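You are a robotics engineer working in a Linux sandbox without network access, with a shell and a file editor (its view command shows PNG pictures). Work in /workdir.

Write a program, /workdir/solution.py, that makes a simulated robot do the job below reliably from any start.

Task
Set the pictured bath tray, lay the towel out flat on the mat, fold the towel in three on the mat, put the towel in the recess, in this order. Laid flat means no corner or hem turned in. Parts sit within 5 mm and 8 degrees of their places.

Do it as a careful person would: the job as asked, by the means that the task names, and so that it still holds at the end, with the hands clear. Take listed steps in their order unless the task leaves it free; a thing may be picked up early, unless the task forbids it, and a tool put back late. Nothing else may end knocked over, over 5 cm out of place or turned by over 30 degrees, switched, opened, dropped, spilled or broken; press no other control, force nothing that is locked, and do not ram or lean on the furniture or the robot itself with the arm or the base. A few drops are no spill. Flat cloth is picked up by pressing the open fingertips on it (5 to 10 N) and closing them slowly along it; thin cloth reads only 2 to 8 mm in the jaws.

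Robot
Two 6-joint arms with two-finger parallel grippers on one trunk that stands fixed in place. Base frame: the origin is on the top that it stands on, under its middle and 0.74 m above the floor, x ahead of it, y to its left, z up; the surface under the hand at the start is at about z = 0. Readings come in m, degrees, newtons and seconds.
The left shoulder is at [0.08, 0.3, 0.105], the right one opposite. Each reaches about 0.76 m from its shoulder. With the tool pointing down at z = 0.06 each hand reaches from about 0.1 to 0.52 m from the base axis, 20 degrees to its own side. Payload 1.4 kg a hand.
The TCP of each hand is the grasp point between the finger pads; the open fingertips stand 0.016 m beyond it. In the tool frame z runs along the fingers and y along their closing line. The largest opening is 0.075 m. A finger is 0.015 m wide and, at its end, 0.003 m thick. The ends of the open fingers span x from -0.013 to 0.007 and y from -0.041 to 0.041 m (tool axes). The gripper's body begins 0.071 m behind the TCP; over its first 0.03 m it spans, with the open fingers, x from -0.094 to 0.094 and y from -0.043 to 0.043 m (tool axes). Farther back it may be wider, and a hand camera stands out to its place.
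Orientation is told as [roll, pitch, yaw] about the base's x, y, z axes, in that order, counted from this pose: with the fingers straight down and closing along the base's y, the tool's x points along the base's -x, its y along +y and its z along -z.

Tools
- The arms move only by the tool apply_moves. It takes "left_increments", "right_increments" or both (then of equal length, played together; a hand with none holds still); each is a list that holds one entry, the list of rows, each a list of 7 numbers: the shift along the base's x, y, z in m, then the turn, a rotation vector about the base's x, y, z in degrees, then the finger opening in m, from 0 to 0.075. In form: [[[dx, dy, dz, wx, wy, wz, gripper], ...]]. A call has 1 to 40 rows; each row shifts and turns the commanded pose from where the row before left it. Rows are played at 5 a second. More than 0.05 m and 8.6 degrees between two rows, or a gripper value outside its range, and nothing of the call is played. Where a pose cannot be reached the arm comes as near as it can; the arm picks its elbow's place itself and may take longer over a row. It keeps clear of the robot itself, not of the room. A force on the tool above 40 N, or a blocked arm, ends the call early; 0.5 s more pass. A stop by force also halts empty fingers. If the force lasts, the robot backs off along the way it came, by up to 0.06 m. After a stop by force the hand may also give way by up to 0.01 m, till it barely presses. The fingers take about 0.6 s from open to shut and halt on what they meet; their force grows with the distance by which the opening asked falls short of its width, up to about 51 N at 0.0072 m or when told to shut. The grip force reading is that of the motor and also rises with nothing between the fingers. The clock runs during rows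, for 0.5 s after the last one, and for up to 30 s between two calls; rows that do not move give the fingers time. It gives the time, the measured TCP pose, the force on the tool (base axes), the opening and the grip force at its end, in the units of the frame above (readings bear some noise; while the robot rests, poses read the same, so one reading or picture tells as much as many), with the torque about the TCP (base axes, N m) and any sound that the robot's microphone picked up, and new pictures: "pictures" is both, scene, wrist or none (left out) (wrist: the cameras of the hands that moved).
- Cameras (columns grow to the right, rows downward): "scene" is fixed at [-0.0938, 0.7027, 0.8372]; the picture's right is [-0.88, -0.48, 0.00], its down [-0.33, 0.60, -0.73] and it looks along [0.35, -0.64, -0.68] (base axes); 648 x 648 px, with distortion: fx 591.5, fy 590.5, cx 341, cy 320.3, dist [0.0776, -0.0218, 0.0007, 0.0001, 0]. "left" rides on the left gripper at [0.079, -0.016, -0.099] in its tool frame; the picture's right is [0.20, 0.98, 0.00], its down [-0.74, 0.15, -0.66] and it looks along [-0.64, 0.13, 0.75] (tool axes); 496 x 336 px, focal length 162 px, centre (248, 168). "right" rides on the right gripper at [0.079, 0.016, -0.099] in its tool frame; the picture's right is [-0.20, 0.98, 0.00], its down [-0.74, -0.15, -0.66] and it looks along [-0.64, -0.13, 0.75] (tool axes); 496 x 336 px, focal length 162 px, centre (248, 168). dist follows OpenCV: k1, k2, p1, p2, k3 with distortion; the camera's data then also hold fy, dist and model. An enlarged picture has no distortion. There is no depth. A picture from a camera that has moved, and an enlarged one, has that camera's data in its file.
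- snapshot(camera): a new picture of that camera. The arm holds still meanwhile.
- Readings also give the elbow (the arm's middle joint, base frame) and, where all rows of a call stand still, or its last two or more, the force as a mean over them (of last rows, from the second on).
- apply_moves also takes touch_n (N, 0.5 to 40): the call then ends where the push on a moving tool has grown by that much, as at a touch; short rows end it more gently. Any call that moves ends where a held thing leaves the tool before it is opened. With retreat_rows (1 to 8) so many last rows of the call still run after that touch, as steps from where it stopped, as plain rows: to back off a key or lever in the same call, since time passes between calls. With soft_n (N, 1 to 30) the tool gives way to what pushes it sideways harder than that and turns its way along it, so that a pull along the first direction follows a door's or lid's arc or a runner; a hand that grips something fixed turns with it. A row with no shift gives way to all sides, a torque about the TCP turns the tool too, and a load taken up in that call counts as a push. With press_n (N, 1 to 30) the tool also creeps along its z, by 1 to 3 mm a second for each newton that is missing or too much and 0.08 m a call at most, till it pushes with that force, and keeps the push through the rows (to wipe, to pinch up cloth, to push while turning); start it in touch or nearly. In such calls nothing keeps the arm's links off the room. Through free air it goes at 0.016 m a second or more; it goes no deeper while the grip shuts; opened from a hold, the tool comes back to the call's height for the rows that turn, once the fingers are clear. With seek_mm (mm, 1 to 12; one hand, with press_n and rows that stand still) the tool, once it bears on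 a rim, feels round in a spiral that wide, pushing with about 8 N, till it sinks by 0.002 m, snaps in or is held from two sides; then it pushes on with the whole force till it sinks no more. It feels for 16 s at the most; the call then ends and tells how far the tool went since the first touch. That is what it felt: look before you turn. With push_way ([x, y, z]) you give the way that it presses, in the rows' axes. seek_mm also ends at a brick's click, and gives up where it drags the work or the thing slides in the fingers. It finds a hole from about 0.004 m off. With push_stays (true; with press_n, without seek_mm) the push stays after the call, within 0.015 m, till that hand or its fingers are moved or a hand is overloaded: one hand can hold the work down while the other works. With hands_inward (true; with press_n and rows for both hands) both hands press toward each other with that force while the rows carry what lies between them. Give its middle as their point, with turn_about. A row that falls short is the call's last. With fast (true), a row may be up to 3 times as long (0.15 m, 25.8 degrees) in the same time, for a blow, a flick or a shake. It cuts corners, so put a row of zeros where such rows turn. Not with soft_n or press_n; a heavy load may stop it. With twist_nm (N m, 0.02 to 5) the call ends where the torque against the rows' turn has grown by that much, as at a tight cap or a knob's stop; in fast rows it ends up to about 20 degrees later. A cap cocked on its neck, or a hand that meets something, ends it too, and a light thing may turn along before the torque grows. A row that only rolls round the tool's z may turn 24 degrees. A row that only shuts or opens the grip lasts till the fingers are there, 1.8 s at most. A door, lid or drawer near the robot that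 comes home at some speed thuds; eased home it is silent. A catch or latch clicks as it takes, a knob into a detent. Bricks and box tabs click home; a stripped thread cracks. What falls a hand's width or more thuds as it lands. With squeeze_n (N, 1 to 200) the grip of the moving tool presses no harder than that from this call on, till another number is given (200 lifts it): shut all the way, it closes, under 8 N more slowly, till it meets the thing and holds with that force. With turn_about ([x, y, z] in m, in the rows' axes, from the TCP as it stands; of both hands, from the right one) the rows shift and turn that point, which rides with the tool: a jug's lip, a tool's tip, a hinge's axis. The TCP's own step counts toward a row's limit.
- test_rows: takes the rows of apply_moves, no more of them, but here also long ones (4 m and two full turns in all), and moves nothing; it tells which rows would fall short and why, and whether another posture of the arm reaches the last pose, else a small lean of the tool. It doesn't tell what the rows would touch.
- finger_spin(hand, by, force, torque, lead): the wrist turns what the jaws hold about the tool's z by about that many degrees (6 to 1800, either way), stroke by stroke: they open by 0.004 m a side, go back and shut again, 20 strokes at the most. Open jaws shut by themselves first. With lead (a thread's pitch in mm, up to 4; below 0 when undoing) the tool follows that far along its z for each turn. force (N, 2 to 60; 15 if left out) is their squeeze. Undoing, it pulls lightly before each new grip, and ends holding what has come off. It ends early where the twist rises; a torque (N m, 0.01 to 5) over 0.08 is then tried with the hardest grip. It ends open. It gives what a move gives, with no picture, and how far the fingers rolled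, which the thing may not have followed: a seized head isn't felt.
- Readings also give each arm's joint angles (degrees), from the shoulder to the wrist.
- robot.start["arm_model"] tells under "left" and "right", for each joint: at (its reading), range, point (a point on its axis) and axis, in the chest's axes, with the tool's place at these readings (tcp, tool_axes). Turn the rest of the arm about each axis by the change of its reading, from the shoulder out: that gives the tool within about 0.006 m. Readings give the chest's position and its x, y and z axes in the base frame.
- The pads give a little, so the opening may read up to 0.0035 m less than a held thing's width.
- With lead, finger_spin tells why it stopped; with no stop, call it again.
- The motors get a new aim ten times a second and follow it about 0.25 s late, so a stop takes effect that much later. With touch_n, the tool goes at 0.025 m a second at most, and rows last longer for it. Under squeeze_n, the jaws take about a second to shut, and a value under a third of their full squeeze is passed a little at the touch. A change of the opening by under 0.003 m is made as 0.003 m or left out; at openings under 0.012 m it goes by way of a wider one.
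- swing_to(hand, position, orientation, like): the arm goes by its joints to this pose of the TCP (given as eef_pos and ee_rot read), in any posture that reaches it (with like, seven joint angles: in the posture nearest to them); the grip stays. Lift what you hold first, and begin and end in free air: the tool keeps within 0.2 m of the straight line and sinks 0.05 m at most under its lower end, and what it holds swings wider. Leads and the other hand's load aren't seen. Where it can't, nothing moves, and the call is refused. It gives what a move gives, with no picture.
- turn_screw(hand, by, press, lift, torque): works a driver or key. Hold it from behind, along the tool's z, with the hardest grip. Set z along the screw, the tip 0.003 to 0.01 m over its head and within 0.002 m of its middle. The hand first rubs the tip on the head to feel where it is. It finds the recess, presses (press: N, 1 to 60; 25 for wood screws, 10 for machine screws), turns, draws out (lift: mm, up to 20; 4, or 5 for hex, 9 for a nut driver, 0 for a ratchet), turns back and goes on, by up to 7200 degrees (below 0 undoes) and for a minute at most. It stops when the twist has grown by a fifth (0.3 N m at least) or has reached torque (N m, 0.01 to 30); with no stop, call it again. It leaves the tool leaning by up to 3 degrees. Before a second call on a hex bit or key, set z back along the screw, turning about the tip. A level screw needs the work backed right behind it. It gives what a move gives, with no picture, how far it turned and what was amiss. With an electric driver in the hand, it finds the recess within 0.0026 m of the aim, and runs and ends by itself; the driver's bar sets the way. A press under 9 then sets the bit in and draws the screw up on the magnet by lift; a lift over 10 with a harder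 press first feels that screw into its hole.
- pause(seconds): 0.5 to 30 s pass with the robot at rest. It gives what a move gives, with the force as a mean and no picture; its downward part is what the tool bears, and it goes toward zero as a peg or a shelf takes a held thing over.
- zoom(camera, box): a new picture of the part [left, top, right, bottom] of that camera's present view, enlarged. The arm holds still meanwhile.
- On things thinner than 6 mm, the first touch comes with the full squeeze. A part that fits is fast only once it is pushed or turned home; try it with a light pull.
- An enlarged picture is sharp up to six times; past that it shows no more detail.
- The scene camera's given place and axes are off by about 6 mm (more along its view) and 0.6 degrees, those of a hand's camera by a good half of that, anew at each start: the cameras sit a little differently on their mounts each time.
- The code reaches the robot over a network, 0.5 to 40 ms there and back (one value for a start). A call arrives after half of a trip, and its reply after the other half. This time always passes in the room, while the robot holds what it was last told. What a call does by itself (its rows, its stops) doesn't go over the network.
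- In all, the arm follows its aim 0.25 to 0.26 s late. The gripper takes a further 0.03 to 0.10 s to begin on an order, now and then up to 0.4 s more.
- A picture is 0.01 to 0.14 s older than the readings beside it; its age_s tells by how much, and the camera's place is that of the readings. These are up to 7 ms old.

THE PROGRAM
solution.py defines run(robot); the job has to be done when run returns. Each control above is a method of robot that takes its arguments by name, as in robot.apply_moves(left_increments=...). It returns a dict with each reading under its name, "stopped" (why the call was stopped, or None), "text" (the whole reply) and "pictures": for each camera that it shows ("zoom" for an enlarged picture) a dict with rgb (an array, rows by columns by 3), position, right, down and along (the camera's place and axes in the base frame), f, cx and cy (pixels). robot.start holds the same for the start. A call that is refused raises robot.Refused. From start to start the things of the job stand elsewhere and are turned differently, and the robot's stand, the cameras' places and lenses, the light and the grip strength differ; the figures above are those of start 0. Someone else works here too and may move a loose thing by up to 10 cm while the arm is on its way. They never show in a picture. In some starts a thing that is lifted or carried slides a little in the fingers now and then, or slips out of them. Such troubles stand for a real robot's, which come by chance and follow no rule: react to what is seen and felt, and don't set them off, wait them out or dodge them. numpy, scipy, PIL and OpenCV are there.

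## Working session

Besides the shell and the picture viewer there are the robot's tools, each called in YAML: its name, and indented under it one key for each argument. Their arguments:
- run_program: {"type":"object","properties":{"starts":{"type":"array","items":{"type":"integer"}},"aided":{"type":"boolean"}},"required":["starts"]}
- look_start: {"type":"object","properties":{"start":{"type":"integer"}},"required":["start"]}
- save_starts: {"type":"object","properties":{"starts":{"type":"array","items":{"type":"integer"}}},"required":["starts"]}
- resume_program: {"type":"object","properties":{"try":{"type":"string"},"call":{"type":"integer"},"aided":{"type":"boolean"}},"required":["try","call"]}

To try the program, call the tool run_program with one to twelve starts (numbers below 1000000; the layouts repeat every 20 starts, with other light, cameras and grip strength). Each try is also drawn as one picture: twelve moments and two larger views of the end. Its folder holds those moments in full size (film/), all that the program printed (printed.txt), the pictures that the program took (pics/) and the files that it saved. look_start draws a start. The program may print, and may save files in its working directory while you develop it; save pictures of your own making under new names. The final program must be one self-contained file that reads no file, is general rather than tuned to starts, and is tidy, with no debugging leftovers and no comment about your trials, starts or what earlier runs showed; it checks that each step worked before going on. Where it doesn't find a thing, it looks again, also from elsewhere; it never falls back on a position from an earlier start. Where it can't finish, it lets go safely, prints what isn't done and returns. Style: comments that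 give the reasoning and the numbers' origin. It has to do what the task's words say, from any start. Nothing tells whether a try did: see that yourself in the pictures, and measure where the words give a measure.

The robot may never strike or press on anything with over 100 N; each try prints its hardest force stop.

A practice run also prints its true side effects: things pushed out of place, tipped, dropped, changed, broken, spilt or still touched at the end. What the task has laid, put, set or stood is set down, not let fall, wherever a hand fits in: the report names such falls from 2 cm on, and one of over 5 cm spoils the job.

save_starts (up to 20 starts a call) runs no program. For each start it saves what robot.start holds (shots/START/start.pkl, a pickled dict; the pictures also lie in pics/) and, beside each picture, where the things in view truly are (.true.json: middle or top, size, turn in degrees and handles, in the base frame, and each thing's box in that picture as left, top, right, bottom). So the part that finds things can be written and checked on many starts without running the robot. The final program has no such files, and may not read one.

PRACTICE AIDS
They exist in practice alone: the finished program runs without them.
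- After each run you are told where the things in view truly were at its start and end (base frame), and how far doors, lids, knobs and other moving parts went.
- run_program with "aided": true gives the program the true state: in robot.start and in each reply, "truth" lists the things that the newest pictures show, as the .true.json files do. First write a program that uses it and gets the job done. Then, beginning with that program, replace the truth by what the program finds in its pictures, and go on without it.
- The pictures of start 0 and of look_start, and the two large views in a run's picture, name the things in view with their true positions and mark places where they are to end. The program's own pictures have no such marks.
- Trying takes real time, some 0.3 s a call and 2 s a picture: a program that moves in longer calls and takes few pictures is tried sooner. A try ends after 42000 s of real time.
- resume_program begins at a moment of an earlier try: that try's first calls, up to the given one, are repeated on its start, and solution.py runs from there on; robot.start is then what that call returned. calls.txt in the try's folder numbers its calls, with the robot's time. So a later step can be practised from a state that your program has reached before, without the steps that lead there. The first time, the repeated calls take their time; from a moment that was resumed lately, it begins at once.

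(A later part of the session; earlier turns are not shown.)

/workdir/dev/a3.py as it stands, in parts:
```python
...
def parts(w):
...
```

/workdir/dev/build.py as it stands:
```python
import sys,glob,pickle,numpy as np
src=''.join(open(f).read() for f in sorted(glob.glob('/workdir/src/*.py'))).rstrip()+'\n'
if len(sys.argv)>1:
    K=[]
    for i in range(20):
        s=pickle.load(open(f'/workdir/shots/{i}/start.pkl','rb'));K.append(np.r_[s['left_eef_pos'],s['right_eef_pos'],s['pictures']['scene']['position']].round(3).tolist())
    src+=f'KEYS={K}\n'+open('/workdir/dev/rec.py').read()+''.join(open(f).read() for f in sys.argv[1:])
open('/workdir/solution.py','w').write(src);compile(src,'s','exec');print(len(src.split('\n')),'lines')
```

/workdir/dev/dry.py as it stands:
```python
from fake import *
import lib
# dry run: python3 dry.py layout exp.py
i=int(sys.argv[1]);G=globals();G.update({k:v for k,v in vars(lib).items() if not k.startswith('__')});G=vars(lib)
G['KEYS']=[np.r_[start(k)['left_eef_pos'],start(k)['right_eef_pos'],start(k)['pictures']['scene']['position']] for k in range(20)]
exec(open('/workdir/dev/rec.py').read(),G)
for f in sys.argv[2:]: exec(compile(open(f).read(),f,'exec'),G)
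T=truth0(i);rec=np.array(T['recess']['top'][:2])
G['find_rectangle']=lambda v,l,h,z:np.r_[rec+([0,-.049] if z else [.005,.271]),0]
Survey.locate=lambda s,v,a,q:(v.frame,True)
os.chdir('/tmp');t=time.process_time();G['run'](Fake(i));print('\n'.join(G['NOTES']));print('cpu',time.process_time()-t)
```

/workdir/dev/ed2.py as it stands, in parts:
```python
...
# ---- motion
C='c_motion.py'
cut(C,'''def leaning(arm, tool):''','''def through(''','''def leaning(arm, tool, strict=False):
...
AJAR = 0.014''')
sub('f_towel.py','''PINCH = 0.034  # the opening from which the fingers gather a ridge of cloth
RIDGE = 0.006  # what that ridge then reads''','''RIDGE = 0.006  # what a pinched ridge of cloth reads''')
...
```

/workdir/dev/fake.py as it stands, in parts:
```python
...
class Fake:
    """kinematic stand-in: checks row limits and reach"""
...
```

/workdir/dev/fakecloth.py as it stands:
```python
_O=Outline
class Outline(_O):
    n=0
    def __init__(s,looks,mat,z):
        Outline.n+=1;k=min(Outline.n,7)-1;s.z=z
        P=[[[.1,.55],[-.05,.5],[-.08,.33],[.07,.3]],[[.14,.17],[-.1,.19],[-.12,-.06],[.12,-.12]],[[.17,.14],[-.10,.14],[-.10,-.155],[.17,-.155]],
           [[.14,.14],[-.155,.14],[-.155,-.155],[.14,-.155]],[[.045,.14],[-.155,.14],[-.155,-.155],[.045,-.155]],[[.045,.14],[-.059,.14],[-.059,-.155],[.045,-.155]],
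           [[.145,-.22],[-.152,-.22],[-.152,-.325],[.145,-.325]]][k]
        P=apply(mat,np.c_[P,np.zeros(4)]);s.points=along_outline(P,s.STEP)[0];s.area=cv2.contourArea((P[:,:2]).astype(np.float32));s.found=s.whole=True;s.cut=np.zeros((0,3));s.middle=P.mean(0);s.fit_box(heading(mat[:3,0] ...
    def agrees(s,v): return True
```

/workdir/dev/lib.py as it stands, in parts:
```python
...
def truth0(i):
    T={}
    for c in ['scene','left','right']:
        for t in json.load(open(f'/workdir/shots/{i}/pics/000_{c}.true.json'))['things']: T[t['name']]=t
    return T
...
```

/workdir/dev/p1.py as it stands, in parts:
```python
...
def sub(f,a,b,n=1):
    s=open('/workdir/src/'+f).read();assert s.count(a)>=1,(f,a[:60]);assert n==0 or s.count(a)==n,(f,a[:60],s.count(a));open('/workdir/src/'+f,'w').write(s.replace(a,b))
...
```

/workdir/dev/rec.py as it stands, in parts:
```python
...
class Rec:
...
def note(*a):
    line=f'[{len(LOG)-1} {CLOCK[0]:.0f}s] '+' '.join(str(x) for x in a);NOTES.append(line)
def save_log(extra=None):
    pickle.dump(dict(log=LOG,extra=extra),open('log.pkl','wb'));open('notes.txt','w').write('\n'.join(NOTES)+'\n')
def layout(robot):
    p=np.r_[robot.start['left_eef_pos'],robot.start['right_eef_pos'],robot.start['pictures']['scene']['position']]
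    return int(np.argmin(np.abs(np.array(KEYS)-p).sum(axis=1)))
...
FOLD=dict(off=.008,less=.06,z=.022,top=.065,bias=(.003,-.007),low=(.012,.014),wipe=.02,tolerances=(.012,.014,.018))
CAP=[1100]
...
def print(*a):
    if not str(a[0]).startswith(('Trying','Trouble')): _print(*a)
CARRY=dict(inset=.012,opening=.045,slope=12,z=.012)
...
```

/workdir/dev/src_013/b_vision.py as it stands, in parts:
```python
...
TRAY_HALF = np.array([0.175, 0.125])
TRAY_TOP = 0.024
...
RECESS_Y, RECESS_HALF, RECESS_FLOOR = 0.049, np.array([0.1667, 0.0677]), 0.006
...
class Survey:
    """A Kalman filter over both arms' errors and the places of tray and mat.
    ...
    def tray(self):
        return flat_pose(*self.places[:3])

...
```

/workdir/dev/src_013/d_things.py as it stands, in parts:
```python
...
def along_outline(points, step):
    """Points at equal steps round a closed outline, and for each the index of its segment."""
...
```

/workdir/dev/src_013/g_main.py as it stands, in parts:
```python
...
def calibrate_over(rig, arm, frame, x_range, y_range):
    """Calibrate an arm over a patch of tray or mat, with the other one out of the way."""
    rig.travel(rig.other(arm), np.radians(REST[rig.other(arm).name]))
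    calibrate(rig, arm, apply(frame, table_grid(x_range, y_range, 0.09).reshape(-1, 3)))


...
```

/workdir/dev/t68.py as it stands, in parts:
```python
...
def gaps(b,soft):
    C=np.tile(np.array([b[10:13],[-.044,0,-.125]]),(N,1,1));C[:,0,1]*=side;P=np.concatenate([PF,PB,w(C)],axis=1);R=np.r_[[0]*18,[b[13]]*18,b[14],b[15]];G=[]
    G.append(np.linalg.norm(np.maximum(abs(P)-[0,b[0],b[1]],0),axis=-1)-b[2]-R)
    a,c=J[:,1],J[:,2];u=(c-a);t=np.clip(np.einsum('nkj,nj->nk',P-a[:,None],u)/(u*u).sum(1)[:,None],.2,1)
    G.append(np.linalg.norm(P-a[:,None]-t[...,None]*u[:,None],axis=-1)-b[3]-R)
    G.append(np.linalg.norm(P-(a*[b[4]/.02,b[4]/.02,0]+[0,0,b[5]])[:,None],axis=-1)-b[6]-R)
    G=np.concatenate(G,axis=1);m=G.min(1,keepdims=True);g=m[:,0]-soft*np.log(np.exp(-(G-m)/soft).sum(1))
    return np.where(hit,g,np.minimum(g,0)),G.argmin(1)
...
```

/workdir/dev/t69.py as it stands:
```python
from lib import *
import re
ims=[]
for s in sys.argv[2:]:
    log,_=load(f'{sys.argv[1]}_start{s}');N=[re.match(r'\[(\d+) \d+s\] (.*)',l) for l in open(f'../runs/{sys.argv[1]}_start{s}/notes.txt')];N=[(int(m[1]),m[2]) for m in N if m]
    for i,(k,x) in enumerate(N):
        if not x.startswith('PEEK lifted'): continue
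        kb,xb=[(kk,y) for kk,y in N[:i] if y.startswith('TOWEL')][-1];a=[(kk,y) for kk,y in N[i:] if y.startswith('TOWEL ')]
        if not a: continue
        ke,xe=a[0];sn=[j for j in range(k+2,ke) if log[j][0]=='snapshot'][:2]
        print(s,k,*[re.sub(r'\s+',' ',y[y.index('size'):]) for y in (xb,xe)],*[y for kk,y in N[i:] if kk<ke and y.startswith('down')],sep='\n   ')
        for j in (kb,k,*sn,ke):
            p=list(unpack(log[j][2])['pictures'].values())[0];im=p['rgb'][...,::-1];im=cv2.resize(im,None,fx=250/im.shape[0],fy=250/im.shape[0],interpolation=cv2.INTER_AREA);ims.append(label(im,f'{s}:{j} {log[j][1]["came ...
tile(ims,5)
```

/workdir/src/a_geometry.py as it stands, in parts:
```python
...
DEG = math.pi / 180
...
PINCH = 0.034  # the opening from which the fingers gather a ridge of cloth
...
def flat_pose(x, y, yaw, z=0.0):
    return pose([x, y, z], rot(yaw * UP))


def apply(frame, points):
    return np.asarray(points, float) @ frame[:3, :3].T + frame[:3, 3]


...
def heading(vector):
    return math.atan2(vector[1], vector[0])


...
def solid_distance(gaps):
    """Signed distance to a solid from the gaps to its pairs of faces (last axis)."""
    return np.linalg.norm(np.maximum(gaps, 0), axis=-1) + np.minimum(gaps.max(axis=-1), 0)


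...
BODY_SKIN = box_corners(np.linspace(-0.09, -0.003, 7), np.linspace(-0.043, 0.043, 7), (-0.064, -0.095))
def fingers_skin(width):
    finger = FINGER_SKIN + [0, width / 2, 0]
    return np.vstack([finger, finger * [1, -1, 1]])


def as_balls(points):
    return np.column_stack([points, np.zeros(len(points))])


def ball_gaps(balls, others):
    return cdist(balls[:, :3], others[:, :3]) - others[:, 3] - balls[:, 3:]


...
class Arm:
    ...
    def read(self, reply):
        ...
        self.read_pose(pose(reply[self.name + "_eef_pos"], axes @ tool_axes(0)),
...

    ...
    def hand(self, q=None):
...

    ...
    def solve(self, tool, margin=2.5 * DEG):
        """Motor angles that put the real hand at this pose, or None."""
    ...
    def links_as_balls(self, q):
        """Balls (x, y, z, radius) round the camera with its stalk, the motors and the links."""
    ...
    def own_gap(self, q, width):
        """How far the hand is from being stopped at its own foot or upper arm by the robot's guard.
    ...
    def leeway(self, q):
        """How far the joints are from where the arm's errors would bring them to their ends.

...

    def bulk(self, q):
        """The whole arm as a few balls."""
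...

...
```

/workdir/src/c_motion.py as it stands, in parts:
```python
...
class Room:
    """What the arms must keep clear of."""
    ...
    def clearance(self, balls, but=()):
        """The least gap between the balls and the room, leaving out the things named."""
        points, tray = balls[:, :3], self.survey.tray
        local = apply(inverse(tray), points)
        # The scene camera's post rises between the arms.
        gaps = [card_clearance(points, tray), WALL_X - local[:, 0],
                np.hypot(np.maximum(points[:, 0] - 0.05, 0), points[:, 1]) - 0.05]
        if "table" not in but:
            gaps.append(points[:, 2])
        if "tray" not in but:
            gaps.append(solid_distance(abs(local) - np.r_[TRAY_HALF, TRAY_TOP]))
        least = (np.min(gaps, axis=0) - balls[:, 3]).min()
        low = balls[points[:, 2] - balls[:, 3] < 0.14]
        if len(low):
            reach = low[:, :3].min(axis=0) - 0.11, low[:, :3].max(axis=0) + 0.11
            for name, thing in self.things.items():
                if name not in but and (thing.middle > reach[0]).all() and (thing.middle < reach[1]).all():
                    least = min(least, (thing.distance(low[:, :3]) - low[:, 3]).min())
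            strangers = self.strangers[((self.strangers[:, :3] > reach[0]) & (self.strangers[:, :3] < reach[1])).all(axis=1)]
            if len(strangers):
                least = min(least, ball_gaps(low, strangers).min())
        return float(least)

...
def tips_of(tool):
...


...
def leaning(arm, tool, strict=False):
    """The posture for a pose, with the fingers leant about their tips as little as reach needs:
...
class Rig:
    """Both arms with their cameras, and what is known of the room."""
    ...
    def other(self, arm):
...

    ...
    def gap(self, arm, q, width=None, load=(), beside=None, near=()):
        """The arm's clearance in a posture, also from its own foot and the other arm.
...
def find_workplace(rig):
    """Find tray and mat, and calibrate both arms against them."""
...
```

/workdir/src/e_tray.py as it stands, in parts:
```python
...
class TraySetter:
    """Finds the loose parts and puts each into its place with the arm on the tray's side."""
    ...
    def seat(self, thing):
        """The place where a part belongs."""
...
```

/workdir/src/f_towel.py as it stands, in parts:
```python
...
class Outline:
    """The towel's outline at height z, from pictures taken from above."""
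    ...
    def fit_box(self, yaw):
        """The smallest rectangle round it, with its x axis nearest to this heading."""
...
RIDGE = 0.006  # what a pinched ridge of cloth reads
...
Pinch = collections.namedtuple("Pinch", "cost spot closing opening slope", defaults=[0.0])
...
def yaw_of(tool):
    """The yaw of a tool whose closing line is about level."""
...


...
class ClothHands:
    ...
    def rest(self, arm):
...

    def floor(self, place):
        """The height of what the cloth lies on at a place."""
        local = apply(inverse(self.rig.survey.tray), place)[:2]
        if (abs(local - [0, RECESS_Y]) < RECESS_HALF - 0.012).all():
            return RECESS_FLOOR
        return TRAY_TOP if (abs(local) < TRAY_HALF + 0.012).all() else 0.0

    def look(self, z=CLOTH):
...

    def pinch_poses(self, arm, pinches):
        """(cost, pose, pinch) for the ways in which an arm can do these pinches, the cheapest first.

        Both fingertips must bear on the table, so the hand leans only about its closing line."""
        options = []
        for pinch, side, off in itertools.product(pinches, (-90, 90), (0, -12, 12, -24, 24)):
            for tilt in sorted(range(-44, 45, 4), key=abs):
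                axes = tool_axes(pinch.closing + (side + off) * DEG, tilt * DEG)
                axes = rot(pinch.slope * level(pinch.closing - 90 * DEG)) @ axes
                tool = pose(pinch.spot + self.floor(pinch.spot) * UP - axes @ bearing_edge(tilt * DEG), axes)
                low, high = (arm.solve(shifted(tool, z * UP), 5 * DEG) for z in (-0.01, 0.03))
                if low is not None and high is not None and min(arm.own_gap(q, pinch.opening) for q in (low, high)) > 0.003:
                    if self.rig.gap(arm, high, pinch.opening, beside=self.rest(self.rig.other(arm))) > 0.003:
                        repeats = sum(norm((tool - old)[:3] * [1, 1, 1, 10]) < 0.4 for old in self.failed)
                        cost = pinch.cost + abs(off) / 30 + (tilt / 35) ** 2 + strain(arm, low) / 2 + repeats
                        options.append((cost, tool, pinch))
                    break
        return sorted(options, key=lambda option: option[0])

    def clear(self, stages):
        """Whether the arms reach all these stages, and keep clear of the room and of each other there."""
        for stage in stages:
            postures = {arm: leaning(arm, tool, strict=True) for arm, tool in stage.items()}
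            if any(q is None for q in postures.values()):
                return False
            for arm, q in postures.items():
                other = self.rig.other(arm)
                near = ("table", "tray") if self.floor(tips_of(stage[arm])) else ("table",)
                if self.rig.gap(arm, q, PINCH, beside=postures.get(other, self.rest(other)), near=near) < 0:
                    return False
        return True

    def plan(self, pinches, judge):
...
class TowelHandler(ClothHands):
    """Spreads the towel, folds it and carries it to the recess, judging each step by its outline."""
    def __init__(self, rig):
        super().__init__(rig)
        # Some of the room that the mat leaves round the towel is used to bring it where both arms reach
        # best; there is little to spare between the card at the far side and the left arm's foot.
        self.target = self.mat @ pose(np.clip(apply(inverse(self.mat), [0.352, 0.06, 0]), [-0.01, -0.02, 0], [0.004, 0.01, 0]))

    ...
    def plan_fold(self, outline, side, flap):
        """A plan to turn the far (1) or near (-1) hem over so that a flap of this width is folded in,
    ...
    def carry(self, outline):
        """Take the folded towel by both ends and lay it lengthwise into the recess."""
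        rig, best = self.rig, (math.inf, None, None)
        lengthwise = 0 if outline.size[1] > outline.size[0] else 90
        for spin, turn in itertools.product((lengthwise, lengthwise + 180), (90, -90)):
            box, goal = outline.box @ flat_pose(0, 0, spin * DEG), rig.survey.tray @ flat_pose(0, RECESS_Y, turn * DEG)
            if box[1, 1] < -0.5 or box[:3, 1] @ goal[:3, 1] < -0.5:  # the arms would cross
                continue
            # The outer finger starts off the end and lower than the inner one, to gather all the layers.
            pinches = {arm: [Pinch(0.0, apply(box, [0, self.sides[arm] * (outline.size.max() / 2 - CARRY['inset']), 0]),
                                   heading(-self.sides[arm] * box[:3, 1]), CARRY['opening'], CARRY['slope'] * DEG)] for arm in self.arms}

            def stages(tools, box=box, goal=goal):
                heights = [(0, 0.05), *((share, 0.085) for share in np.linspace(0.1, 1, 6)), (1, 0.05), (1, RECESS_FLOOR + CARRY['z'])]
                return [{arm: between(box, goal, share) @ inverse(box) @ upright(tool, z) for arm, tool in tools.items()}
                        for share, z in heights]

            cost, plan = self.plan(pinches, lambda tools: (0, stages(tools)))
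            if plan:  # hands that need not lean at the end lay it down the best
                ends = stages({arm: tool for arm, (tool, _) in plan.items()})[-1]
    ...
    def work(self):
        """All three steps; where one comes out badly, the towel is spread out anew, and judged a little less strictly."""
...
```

```bash
cd /workdir/dev; cat > t70.py <<'E'
from fake import *
import lib
G=vars(lib);G['KEYS']=[];exec(open('/workdir/dev/rec.py').read(),G)
rng=np.random.default_rng(int(sys.argv[1]))
class Got(Exception): pass
def outl(rig,c,half,yaw,z):
    o=Outline.__new__(Outline);P=apply(flat_pose(*c,yaw),np.array([[1,1,0],[-1,1,0],[-1,-1,0],[1,-1,0]])*[*half,0]);o.z=z;o.points=along_outline(P,.002)[0];o.area=4*half[0]*half[1];o.fit_box(0);o.middle=P.mean(0);return o
for i in eval(sys.argv[2]):
    rig=Rig(Fake(i));rec=np.array(truth0(i)['recess']['top'][:2])
    rig.survey=Survey(rig.arms,np.r_[rec+[0,-.049],0],np.r_[rec+[.005,.271],0]);rig.room=Room(rig.survey);th=TowelHandler(rig)
    def pinch(plan,o): raise Got(plan)
    th.pinch=pinch
    row=[]
    for k in range(10):
        for a in rig.arms: a.error=a.ERROR_SIGMA*rng.normal(size=21)*.8;a.error[6:10]=abs(a.error[6:10])*0
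        c=th.target[:2,3]+rng.normal(size=2)*.01;yaw=rng.normal()*2*DEG
        r=''
        o=outl(rig,c,(.1475,.1475),yaw,.004);r+='1' if th.plan_fold(o,1,.095)[0] else '-'
        o=outl(rig,c-[.0475,0],(.1,.1475),yaw,.008);r+='2' if th.plan_fold(o,-1,.097)[0] else '-'
        o=outl(rig,c,(.052,.1475),yaw,.012)
        try: th.carry(o)
        except Got: r+='C'
        except Trouble: r+='-'
        row.append(r)
    print(i,*row,flush=True)
E
(python3 t70.py 0 "(0,1,9)" &  python3 t70.py 1 "(13,19,0)"; wait) 2>&1 | tail
```

```text
0 12C 12- 12C 12- 12C 12- 12- 12C 12C 12C
13 12- 12C 12C 12C 12C 12C 12- 12C 12C 12C
1 12- 12- 12C 1-C 12- 12C 12C 12- 12C 12C
19 12C 12C 12C -2C 12- 12C 12- 12C 12C 12C
9 12C 12C 12C 12C 12C 12C 12- 12C 12C 12C
0 12C 12- 12C 12C 12C 12C 12C 12C 12C 12C
```

```bash
cd /workdir/dev; cat > t71.py <<'E'
exec(open('t70.py').read().split('for i in eval')[0])
import collections
def why(th,stage):
    rig=th.rig;P={a:leaning(a,t,strict=True) for a,t in stage.items()}
    for a,q in P.items():
        if q is None:
            q=leaning(a,stage[a]);
            return f"{a.name[0]} tip{(tips_of(stage[a])*1000).round()} yaw{yaw_of(stage[a])/DEG:.0f} "+('none' if q is None else f"own{a.own_gap(q,PINCH)*1000:.0f} lee{a.leeway(q)/DEG:.0f} q{(q/DEG).round()}")
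    for a,q in P.items():
        o=rig.other(a);near=("table","tray") if th.floor(tips_of(stage[a])) else ("table",)
        tool=a.hand(q);F=as_balls(apply(tool,fingers_skin(PINCH)));B=np.vstack([as_balls(apply(tool,BODY_SKIN)),a.links_as_balls(q)])
        g=[rig.room.clearance(F,near),rig.room.clearance(B),ball_gaps(np.vstack([F,B]),o.bulk(P.get(o,th.rest(o)))).min()-.022]
        if min(g)<0: return f"{a.name[0]} tip{(tips_of(stage[a])*1000).round()} yaw{yaw_of(stage[a])/DEG:.0f} fing/body/other {(np.array(g)*1000).round()} q{(q/DEG).round()}"
for i in eval(sys.argv[2]):
    rig=Rig(Fake(i));rec=np.array(truth0(i)['recess']['top'][:2])
    rig.survey=Survey(rig.arms,np.r_[rec+[0,-.049],0],np.r_[rec+[.005,.271],0]);rig.room=Room(rig.survey);th=TowelHandler(rig)
    def pinch(plan,o): raise Got(plan)
    th.pinch=pinch;W=[]
    def clear(stages):
        for k,s in enumerate(stages):
            w=why(th,s)
            if w: W.append((k,w));return False
        return True
    th.clear=clear
    for k in range(10):
        for a in rig.arms: a.error=a.ERROR_SIGMA*rng.normal(size=21)*.8;a.error[6:10]=0
        c=th.target[:2,3]+rng.normal(size=2)*.01;yaw=rng.normal()*2*DEG;W.clear()
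        o=outl(rig,c,(.052,.1475),yaw,.012)
        try: th.carry(o)
        except Got: pass
        except Trouble: print(i,c,len(W),collections.Counter(k for k,w in W),(rig.left.error[:6]/DEG).round(),(rig.right.error[:6]/DEG).round());[print('    ',*w) for w in W[:1]+W[40:41]]
E
(python3 t71.py 0 "(0,1,9)" >/tmp/a &  python3 t71.py 1 "(13,19,0)" >/tmp/b; wait); cat /tmp/a /tmp/b | cut -c1-190
```

```text
0 [0.365 0.057] 72 Counter({0: 60, 2: 12}) [-1.  3.  4.  4.  3.  1.] [ 3.  3.  1. -4.  0.  1.]
     0 r tip[373. -78.   0.] yaw3 fing/body/other [ -1.  45. 174.] q[25. 29. 88. 58. 79. 23.]
     0 r tip[373. -78.   0.] yaw-9 fing/body/other [ -3.  42. 178.] q[23. 28. 90. 57. 79. 34.]
0 [0.362 0.046] 0 Counter() [ 2.  3.  2. -5.  2.  1.] [ 1. -0. -2. -5.  1. -1.]
0 [0.35  0.051] 0 Counter() [ 3.  2. -0. -1. -2. -1.] [-1.  5. -1. -2.  0. -0.]
0 [0.364 0.054] 30 Counter({0: 30}) [ 6.  2. -2. -3. -2. -0.] [-3.  1.  2. -2.  1. -1.]
     0 r tip[369. -81.   0.] yaw2 fing/body/other [ -1.  45. 174.] q[30. 29. 91. 54. 78. 26.]
1 [0.316 0.108] 70 Counter({0: 60, 2: 6, 10: 2, 4: 1, 3: 1}) [ 1.  1.  2. -0. -1. -2.] [-2. -0.  3.  0.  3. -1.]
     0 r tip[322. -27.   0.] yaw2 fing/body/other [ -0.  45. 175.] q[39. 28. 94. 49. 77. 36.]
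     0 r tip[322. -27.   0.] yaw27 fing/body/other [ -0.  46. 143.] q[41. 29. 91. 50. 78. 15.]
1 [0.318 0.104] 20 Counter({0: 20}) [-4. -0.  1. -3.  1.  3.] [ 4.  4. -3. -0.  1. -2.]
     0 r tip[310. -32.   0.] yaw-3 fing/body/other [ -2.  45. 175.] q[ 34.  20. 106.  46.  80.  43.]
1 [0.317 0.103] 0 Counter() [-3.  0.  2.  1.  1.  2.] [-1.  3.  1.  2. -1.  1.]
1 [0.314 0.108] 70 Counter({0: 60, 2: 6, 3: 2, 10: 2}) [-1.  0. -0. -2.  1.  1.] [-0. -1. -1. -1.  1.  2.]
     0 r tip[316. -28.   0.] yaw1 fing/body/other [ -0.  45. 175.] q[ 38.  27. 100.  49.  79.  36.]
     0 r tip[316. -28.   0.] yaw25 fing/body/other [ -1.  46. 143.] q[40. 29. 97. 50. 79. 14.]
9 [0.355 0.158] 70 Counter({0: 60, 2: 10}) [ 1. -1.  4. -2. -1. -2.] [-3. -2. -3. -1.  1.  1.]
     0 r tip[350.  23.   0.] yaw-2 fing/body/other [ -1.  45. 175.] q[43. 39. 83. 55. 80. 42.]
     0 r tip[350.  23.   0.] yaw23 fing/body/other [ -0.  46. 143.] q[45. 41. 79. 57. 80. 20.]
13 [0.313 0.056] 80 Counter({0: 70, 2: 6, 10: 2, 4: 1, 3: 1}) [ 1.  2.  1. -3.  2.  1.] [-1.  3.  2. -5. -4. -0.]
     0 r tip[313. -80.   0.] yaw-0 fing/body/other [ -1.  45. 174.] q[ 32.  17. 105.  52.  83.  32.]
     0 r tip[313. -80.   0.] yaw-0 fing/body/other [ -1.  45. 174.] q[ 32.  17. 105.  52.  83.  32.]
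13 [0.308 0.057] 80 Counter({0: 70, 2: 5, 10: 3, 4: 1, 3: 1}) [-1.  1. -5.  6. -1. -1.] [ 2.  0.  2.  0.  1. -2.]
     0 r tip[306. -79.   0.] yaw-1 fing/body/other [ -1.  45. 174.] q[ 30.  18. 108.  45.  80.  35.]
     0 r tip[306. -79.   0.] yaw-1 fing/body/other [ -1.  45. 174.] q[ 30.  18. 108.  45.  80.  35.]
19 [0.348 0.1  ] 0 Counter() [-1.  3. -4. -1.  2. -2.] [-1. -2. -1. -1. -1. -3.]
19 [0.354 0.107] 70 Counter({0: 60, 2: 10}) [ 2.  3. -1.  2. -2. -2.] [-1. -1. -2.  2.  1.  2.]
     0 r tip[350. -29.   0.] yaw-2 fing/body/other [ -1.  45. 175.] q[36. 33. 93. 49. 79. 35.]
     0 r tip[350. -29.   0.] yaw23 fing/body/other [ -1.  46. 143.] q[38. 34. 90. 50. 79. 13.]
0 [0.344 0.055] 72 Counter({0: 60, 2: 12}) [ 1.  1.  2.  2. -0. -4.] [ 0. -2. -1. -1. -2.  1.]
     0 r tip[354. -80.   0.] yaw4 fing/body/other [ -1.  45. 174.] q[29. 30. 97. 52. 81. 23.]
     0 r tip[354. -80.   0.] yaw-8 fing/body/other [ -3.  42. 178.] q[27. 29. 98. 51. 81. 34.]
```

```bash
cd /workdir; grep -n "^[A-Z_]* *=\|^[A-Z_]*, [A-Z_, ]*=" src/b_vision.py | cut -c1-200
```

```text
3:BALL = np.array([unit(way) for way in itertools.product((-1, 0, 1), repeat=3) if any(way)])
323:TRAY_HALF = np.array([0.175, 0.125])
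324:TRAY_TOP = 0.024
325:ROW_Y = -0.072
326:HOLE_X = {"mouthwash": 0.1357, "lotion": 0.0743, "bath oil": 0.012, "tub": -0.0582}
327:POCKET_X, POCKET_HALF = -0.135, np.array([0.027, 0.0382])
328:RECESS_Y, RECESS_HALF, RECESS_FLOOR = 0.049, np.array([0.1667, 0.0677]), 0.006
329:WALL_X = 0.41  # the wall behind the tray
331:CARD = np.vstack([box_corners((0.18, 0.29), (-0.16, 0.23), (0,)), box_corners((0.287,), (-0.16, 0.23), (0.275,))])
332:MAT_HALF = 0.185
352:TRAY_RIM = rectangle((0, 0), TRAY_HALF, TRAY_TOP - 0.0004, 0.006, 0.008)
353:TRAY_HOLLOWS = np.vstack(
358:MAT_RIM = rectangle((0, 0), (MAT_HALF, MAT_HALF), 0.0, 0.006, 0.016)
```

```bash
cd /workdir/dev; python3 t69.py 013 12 8 9 14 | cut -c1-260
```

```text
12
   581
   size [0.122 0.297] fill 0.934 blunt 0.0058 short 0.106 at [0.344 0.074] 6 | open 0.41 top 0.027 (396,-57,23) (361,-75,10) (309,216,9) (366,215,27)
   size [0.297 0.121] fill 0.939 blunt 0.0033 short 0.108 at [ 0.368 -0.19 ] 1 | open 0.4 top 0.036 (236,-231,27) (220,-190,22) (502,-165,17) (511,-208,27)
   down l: tip[ 481. -190.   23.] F[0.7, -3.2, 3.7] w0.0058 r: tip[ 242. -190.   19.] F[0.0, 0.1, 3.6] w0.0054
14
   381
   size [0.116 0.3 ] fill 0.877 blunt 0.0043 short 0.097 at [0.397 0.065] 4 | open 0.38 top 0.053 (407,200,42) (465,-76,3) (409,-72,53) (384,210,39)
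   size [0.288 0.145] fill 0.688 blunt 0.0053 short 0.065 at [ 0.352 -0.202] 0 | open 0.34 top 0.055 (494,-254,20) (301,-256,27) (221,-226,52) (486,-192,38)
   down l: tip[ 470. -189.   22.] F[-3.3, 3.2, -0.1] w0.0076 r: tip[ 231. -196.   21.] F[1.8, -2.5, 4.0] w0.0081
```

View /workdir/v/s.png

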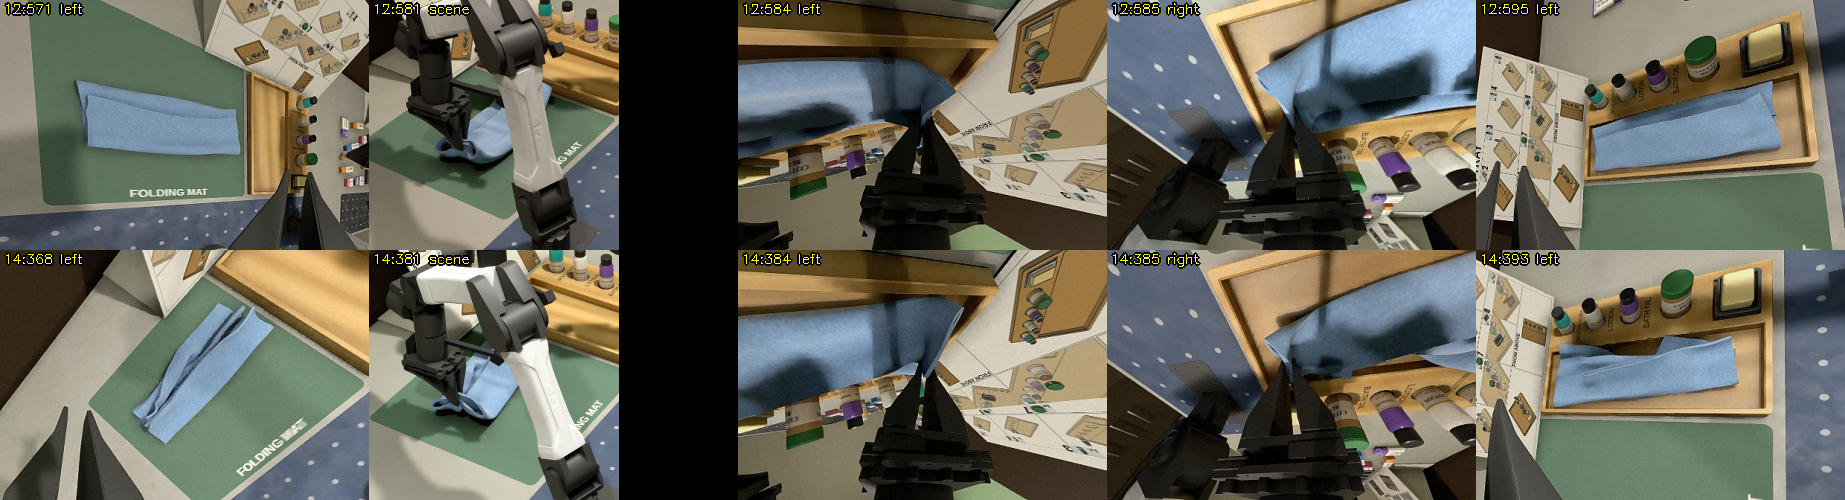

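```bash
cd /workdir/dev; cat > ed3.py <<'E'
from p1 import *
sub('c_motion.py','''            gaps.append(solid_distance(abs(local) - np.r_[TRAY_HALF, TRAY_TOP]))
''','''            in_recess = (RECESS_HALF - abs(local[:, :2] - [0, RECESS_Y])).min(axis=1)
            gaps.append(np.maximum(solid_distance(abs(local) - np.r_[TRAY_HALF, TRAY_TOP]), in_recess))
''')
sub('f_towel.py','''        if (abs(local - [0, RECESS_Y]) < RECESS_HALF - 0.012).all():
            return RECESS_FLOOR
        return TRAY_TOP if (abs(local) < TRAY_HALF + 0.012).all() else 0.0
''','''        if (abs(local - [0, RECESS_Y]) < RECESS_HALF - 0.008).all():
            return RECESS_FLOOR
        return TRAY_TOP if (abs(local) < TRAY_HALF + 0.005).all() else 0.0
''')
sub('f_towel.py','''if self.floor(tips_of(stage[arm])) else ("table",)''','''if self.floor(tips_of(stage[arm])) == TRAY_TOP else ("table",)''')
sub('f_towel.py','''[-0.01, -0.02, 0], [0.004, 0.01, 0]))''','''[-0.01, -0.008, 0], [0.004, 0.01, 0]))''')
sub('f_towel.py','''best; there is little to spare between the card at the far side and the left arm's foot.''','''best; there is little to spare between the card at the far side, the left arm's foot and the tray.''')
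sub('f_towel.py','''            pinches = {arm: [Pinch(0.0, apply(box, [0, self.sides[arm] * (outline.size.max() / 2 - CARRY['inset']), 0]),
                                   heading(-self.sides[arm] * box[:3, 1]), CARRY['opening'], CARRY['slope'] * DEG)] for arm in self.arms}
''','''            # Where the tray's rim leaves no room for that, it starts on the very end.
            pinches = {arm: [Pinch(cost, apply(box, [0, self.sides[arm] * (outline.size.max() / 2 - inset), 0]),
                                   heading(-self.sides[arm] * box[:3, 1]), CARRY['opening'], CARRY['slope'] * DEG)
                             for cost, inset in ((0.0, 0.012), (0.5, 0.018), (1.5, 0.024), (3.0, 0.032))] for arm in self.arms}
''')
sub('f_towel.py','''rig.survey.tray @ flat_pose(0, RECESS_Y, turn * DEG)''','''rig.survey.tray @ flat_pose(0, RECESS_Y + 0.003, turn * DEG)''')
sub('f_towel.py','''                    if self.rig.gap(arm, high, pinch.opening, beside=self.rest(self.rig.other(arm))) > 0.003:
''','''                    if self.gap(arm, arm.solve(tool, 0.0), pinch.opening) > 0:
''')
sub('f_towel.py','''            for arm, q in postures.items():
                other = self.rig.other(arm)
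                near = ("table", "tray") if self.floor(tips_of(stage[arm])) == TRAY_TOP else ("table",)
                if self.rig.gap(arm, q, PINCH, beside=postures.get(other, self.rest(other)), near=near) < 0:
                    return False
        return True
''','''            if any(self.gap(arm, q, RIDGE, postures.get(self.rig.other(arm))) < 0 for arm, q in postures.items()):
                return False
        return True
''')
sub('f_towel.py','''    def pinch_poses(self, arm, pinches):''','''    def gap(self, arm, q, width, beside=None):
        """The arm's clearance from all but what its fingers bear on; the other arm rests unless told otherwise."""
        near = ("table", "tray") if self.floor(tips_of(arm.hand(q))) == TRAY_TOP else ("table",)
        return self.rig.gap(arm, q, width, beside=self.rest(self.rig.other(arm)) if beside is None else beside, near=near)

    def pinch_poses(self, arm, pinches):''')
E
python3 ed3.py; (python3 t70.py 0 "(0,1,9)" &  python3 t70.py 1 "(13,19,0)"; wait) 2>&1 | tail
```

```text
13 12C 12C 12C 12C 12C 12C 12C 12C 12C 12C
0 12C 12C 12C 12C 12C 12C 12C 12C 12C 12C
19 12C 12C 12C -2C 12C 12C 12C 12C 12C 12C
1 12C 12C 12C 1-C 12C 12C 12C 12C 12C 12C
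0 12C 12C 12C 12C 12C 12C 12C 12C 12C 12C
9 12C 12C 12C 12C 12C 12C 12C 12C 12C 12C
```

```bash
cd /workdir/dev; python3 - <<'E'
from p1 import *
sub('f_towel.py','self.gap(arm, q, RIDGE, postures','self.gap(arm, q, PINCH, postures')
E
sed -n 1,110p ../src/d_things.py; grep -n "def \|^class " ../src/e_tray.py
```

```text
# ---------------------------------------------------------------- the tray's parts

def ring(half_x, half_y, corner, z, count=24):
    """Points round a rectangle with rounded corners, which is a circle where they meet."""
    turn = (np.arange(count) + 0.5) * 2 * math.pi / count
    ways = np.column_stack([np.cos(turn), np.sin(turn), 0 * turn])
    return np.sign(ways) * [half_x - corner, half_y - corner, 0] + corner * ways + z * UP


def along_outline(points, step):
    """Points at equal steps round a closed outline, and for each the index of its segment."""
    closed = np.vstack([points, points[:1]])
    lengths = np.r_[0, np.cumsum(np.linalg.norm(np.diff(closed, axis=0), axis=1))]
    places = np.arange(step / 2, lengths[-1], step)
    return (np.column_stack([np.interp(places, lengths, axis) for axis in closed.T]),
            np.searchsorted(lengths, places) - 1)


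class Thing:
    """A part of the tray: a stack of prisms, with its frame in the middle of its foot.

    Each piece is (half length, half width, corner radius, top bevel, bottom, top) in mm and its
    material. `mark` numbers the piece whose colour tells it best from everything else."""

    def __init__(self, name, pieces, mark=0, foot_bevel=0.0):
        self.name, self.frame = name, None
        self.sizes = np.array([piece[:-1] for piece in pieces]) / 1000
        self.materials = [piece[-1] for piece in pieces]
        self.half, self.height = self.sizes[0, :2], self.sizes[-1, -1]
        self.round = self.sizes[0, 0] == self.sizes[0, 2]
        self.levels = self.sizes[:, 4:].mean(axis=1)
        self.mark, self.mark_material = self.levels[mark] * UP, self.materials[mark]
        self.hulls = [np.vstack([ring(x - inset, y - inset, corner - inset, z) for inset, z in
                                 ((under, low), (0, low + 1.5 * under), (0, high - 1.5 * bevel), (bevel, high))])
                      for x, y, corner, bevel, low, high in self.sizes for under in [foot_bevel / 1000 * (low == 0)]]
        self.skin = np.vstack([along_outline(ring(*self.sizes[0, :3], z), 0.012)[0]
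                               for z in np.linspace(0, self.height, 2 + int(self.height / 0.025))])

    @property
    def middle(self):
        return apply(self.frame, self.height / 2 * UP)

    def corners(self, frame=None):
        return apply(self.frame if frame is None else frame, np.vstack(self.hulls))

    def distance(self, points):
        local = apply(inverse(self.frame), points)
        x, y, corner = self.sizes[0, :3]
        return solid_distance(np.stack([solid_distance(abs(local[..., :2]) - [x - corner, y - corner]) - corner,
                                        abs(local[..., 2] - self.height / 2) - self.height / 2], axis=-1))

    def pieces_in(self, view, frame):
        """For each piece, from the farthest to the nearest: its number and its outline in 3D and in pixels."""
        pieces = []
        for k in np.argsort(-abs(self.levels - apply(inverse(frame), view.eye)[2])):
            pixels = view.project(apply(frame, self.hulls[k])).astype(np.float32)
            order = cv2.convexHull(pixels, returnPoints=False)[:, 0]
            pieces.append((k, self.hulls[k][order], pixels[order]))
        return pieces

    def match(self, frame, views):
        """How well the pictures show it at this pose (1 at best, about 0 for nothing), and how
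        many of them show the place. Its pieces must have their colours, and a halo must not."""
        score = weights = shown = 0.0
        middle = apply(frame, self.height / 2 * UP)
        for view in views:
            if view.depth(middle) < 0.02 + self.height / 2:
                continue
            pieces = self.pieces_in(view, frame)
            halo = int(np.clip(0.008 * view.focal[0] / view.depth(middle), 3, 12))
            pixels = np.vstack([outline for _, _, outline in pieces])
            low = np.clip(pixels.min(axis=0) - halo - 1, 0, view.size).astype(int)
            high = np.clip(pixels.max(axis=0) + halo + 2, 0, view.size).astype(int)
            if (high - low).min() < 2:
                continue
            window = np.s_[low[1]:high[1], low[0]:high[0]]
            drawn, clear = np.zeros((high - low)[::-1], np.uint8), view.hidden[window] < 0.1
            for k, _, outline in pieces:
                cv2.fillConvexPoly(drawn, np.round((outline - low - 0.5) * 4).astype(np.int32), int(k) + 1, shift=2)
            share = np.sum((drawn > 0) & clear) / max(cv2.contourArea(cv2.convexHull(pixels)), 1)
            shown += min(share, 1)
            for likeness in set(self.materials):
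                own = np.array([False] + [material is likeness for material in self.materials])[drawn]
                around = cv2.dilate(own.astype(np.uint8), np.ones((3, 3)), iterations=halo) * (drawn == 0) * clear
                colours, area = view.looks(likeness)[window], np.sum(own & clear)
                weight = min(share, 1) * area / (area + 25)
                inside = colours[own & clear].sum() / max(area, 1)
                if likeness is like_pale:  # the table is pale too, so this can only speak against it
                    score += 0.6 * weight * min(inside - 0.7, 0)
                else:
                    score += weight * (inside - 0.7 * np.sum(colours * around) / max(around.sum(), 1))
                    weights += weight
        return score / max(weights, 0.5), shown

    def edges(self, view, frame_of, x):
        """The visible outlines of its pieces, as `fit_edges` wants them."""
        frame = frame_of(x)
        pieces = self.pieces_in(view, frame)
        scale = view.focal[0] / view.depth(apply(frame, self.height / 2 * UP))
        points, normals, kinds = [], [], []
        for i, (k, outline, pixels) in enumerate(pieces):
            samples, segments = along_outline(outline, max(2.5 / scale, 0.002))
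            ways = (np.roll(pixels, -1, axis=0) - pixels)[segments]
            free = [all(cv2.pointPolygonTest(nearer, tuple(map(float, pixel)), True) < -1.5
                        for _, _, nearer in pieces[i + 1:]) for pixel in view.project(apply(frame, samples))]
            points.append(samples[free])
            normals.append((ways[:, ::-1] * [1, -1] / (np.linalg.norm(ways, axis=1, keepdims=True) + 1e-9))[free])
            kinds += [material_ends(self.materials[k])] * sum(free)
25:def holds(thing):
43:def strain(arm, q):
50:def sits(thing, goal, frame):
57:class TraySetter:
60:    def __init__(self, rig):
68:    def seat(self, thing):
82:    def parking(self, thing):
87:        def worth(spot):  # 8 cm of room are enough; beyond that, near the tray is better
96:    def spots(self, wide):
107:    def take_stock(self, wanted):
135:    def find(self, thing, views, spots, others):
154:    def gone(self, thing, views):
160:    def inspect(self, thing, frame):
170:    def reach(self, thing, frame, hold, width, near, inserting):
198:    def best_reach(self, thing, options, width, near, inserting=False):
212:    def plan_setting(self, thing, hold, width, place):
217:    def plan_picking(self, thing, place):
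233:    def holding(self):
236:    def pick(self, thing, place, reach):
278:    def let_go(self, opening, hover):
283:    def track(self):
298:    def carry_over(self, place):
311:    def set_down(self, place):
349:    def check(self, thing, goal):
366:    def free_hand(self):
384:    def put(self, thing):
410:    def missing(self):
413:    def review(self):
```

```bash
cd /workdir/dev; cat > t72.py <<'E'
exec(open('t70.py').read().split('for i in eval')[0])
for i in eval(sys.argv[2]):
    rig=Rig(Fake(i));rec=np.array(truth0(i)['recess']['top'][:2])
    rig.survey=Survey(rig.arms,np.r_[rec+[0,-.049],0],np.r_[rec+[.005,.271],0]);rig.room=Room(rig.survey);th=TowelHandler(rig)
    s=TraySetter(rig)
    for t in s.things.values() if isinstance(s.things,dict) else s.things:
        t.frame=s.seat(t)[0] if isinstance(s.seat(t),(list,tuple)) else s.seat(t);rig.room.things[t.name]=t
    def pinch(plan,o): raise Got(plan)
    th.pinch=pinch
    row=[]
    for k in range(10):
        for a in rig.arms: a.error=a.ERROR_SIGMA*rng.normal(size=21)*.8;a.error[6:10]=0
        c=th.target[:2,3]+rng.normal(size=2)*.01;yaw=rng.normal()*2*DEG
        r=''
        for o in (outl(rig,c,(.052,.1475),yaw,.012),outl(rig,rec+rng.normal(size=2)*[.008,.012],(.1475,.055),yaw,.018)):
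            try: th.carry(o)
            except Got as g: r+='C'+''.join('%d'%(p.cost*2) for T,p in g.args[0].values())
            except Trouble: r+='---'
        row.append(r)
    print(i,*row,flush=True)
E
sed -n 57,82p ../src/e_tray.py; (python3 t72.py 0 "(0,1,9)" &  python3 t72.py 1 "(13,19,0)"; wait) 2>&1 | tail
```

```text
class TraySetter:
    """Finds the loose parts and puts each into its place with the arm on the tray's side."""

    def __init__(self, rig):
        self.rig, self.room = rig, rig.room
        self.arm = min(rig.arms, key=lambda arm: norm(arm.foot[:2] - rig.survey.tray[:2, 3]))
        self.parts = {thing.name: thing for thing in tray_parts()}
        self.placed, self.missed = [], []  # names of the parts that are in place, and of those that were moved
        self.held = self.grasp = self.width = None  # the part in the hand, its pose there, its width
        self.tried = []  # the hand's axes at the earlier picks of the present part

    def seat(self, thing):
        """The place where a part belongs."""
        tray, floor = self.rig.survey.tray, FLOOR[thing.name]
        if thing.name in HOLE_X:
            return Place(tray @ pose([HOLE_X[thing.name], ROW_Y, floor]), TRAY_TOP, "tray")
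        if thing.name == "dish":
            return Place(tray @ flat_pose(POCKET_X, ROW_Y, 90 * DEG, floor), TRAY_TOP, "tray")
        base = self.parts[RESTS_ON[thing.name]]
        if base.name not in self.placed:
            raise Trouble(f"the {thing.name} has no {base.name} to go on")
        x, y, _ = base.middle
        z = FLOOR[base.name]
        return Place(flat_pose(x, y, heading(base.frame[:3, 0]), z + floor), z + base.height, base.name)

    def parking(self, thing):
Traceback (most recent call last):
  File "/workdir/dev/t72.py", line 6, in <module>
    for t in s.things.values() if isinstance(s.things,dict) else s.things:
                                             ^^^^^^^^
AttributeError: 'TraySetter' object has no attribute 'things'
Traceback (most recent call last):
  File "/workdir/dev/t72.py", line 6, in <module>
    for t in s.things.values() if isinstance(s.things,dict) else s.things:
                                             ^^^^^^^^
AttributeError: 'TraySetter' object has no attribute 'things'
```

```bash
cd /workdir/dev; python3 - <<'E'
s=open('t72.py').read()
s=s.replace("for t in s.things.values() if isinstance(s.things,dict) else s.things:","for t in s.parts.values():").replace("t.frame=s.seat(t)[0] if isinstance(s.seat(t),(list,tuple)) else s.seat(t);","t.frame=s.seat(t)[0];s.placed.append(t.name);")
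open('t72.py','w').write(s)
E
(python3 t72.py 0 "(0,1,9)" &  python3 t72.py 1 "(13,19,0)"; wait) 2>&1 | tail
```

```text
0 C00--- C00--- C00--- C00--- C01--- C00--- C00--- C00--- C00--- C00---
13 C00C31 C00C31 C00C36 C00C13 C00C06 C01C60 C00C61 C00C06 C00C31 C00C11
1 C00C03 C00C11 C00C03 C00C30 C00C01 C00C30 C00C03 C00C03 C00C11 C00C03
19 C00C31 C00C30 C00C03 C00C16 C00--- C00C06 C00C06 C00C30 C00C33 C00---
0 C00--- C00--- C00--- C00--- C00--- C00--- C00--- C00C66 C00--- C00---
9 C00C06 C00C03 C03C06 C00C03 C00C03 C00C06 C01C30 C00C11 C00C60 C00C30
```

```bash
cd /workdir; cat > dev/e7.py <<'E'
def run(robot):
    lay=layout(robot);robot=Rec(robot);note(lay);CAP[0]=620
    if lay%2: FOLD['wipe']=0
    try:
        rig=Rig(robot);find_workplace(rig)
        calibrate_over(rig, rig.right, rig.survey.tray, (-0.14, 0.15), (-0.09, 0.1))
        calibrate_over(rig, rig.left, rig.survey.mat, (-0.18, 0.19), (-0.25, 0))
        TowelHandler(rig).work();print('done')
    except TimeUp: print('time up')
    except Exception: note(traceback.format_exc());print(traceback.format_exc()[-100:])
    print(round(CLOCK[0]))
    save_log()
E
cd dev; python3 dry.py 1 /workdir/dev/e7.py /workdir/dev/fakecloth.py 2>&1 | grep -i "trouble\|error\|carry\|cpu\|UNRE\|FLAT\|FOLDED\|done" | head; cd ..; python3 dev/build.py dev/e7.py
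```

```text
done
[81 139s] FLAT
[94 154s] PEEK folded
[121 185s] PEEK folded
[131 196s] FOLDED
[131 196s]   carry -90 1.7
cpu 11.966735573
2905 lines
```

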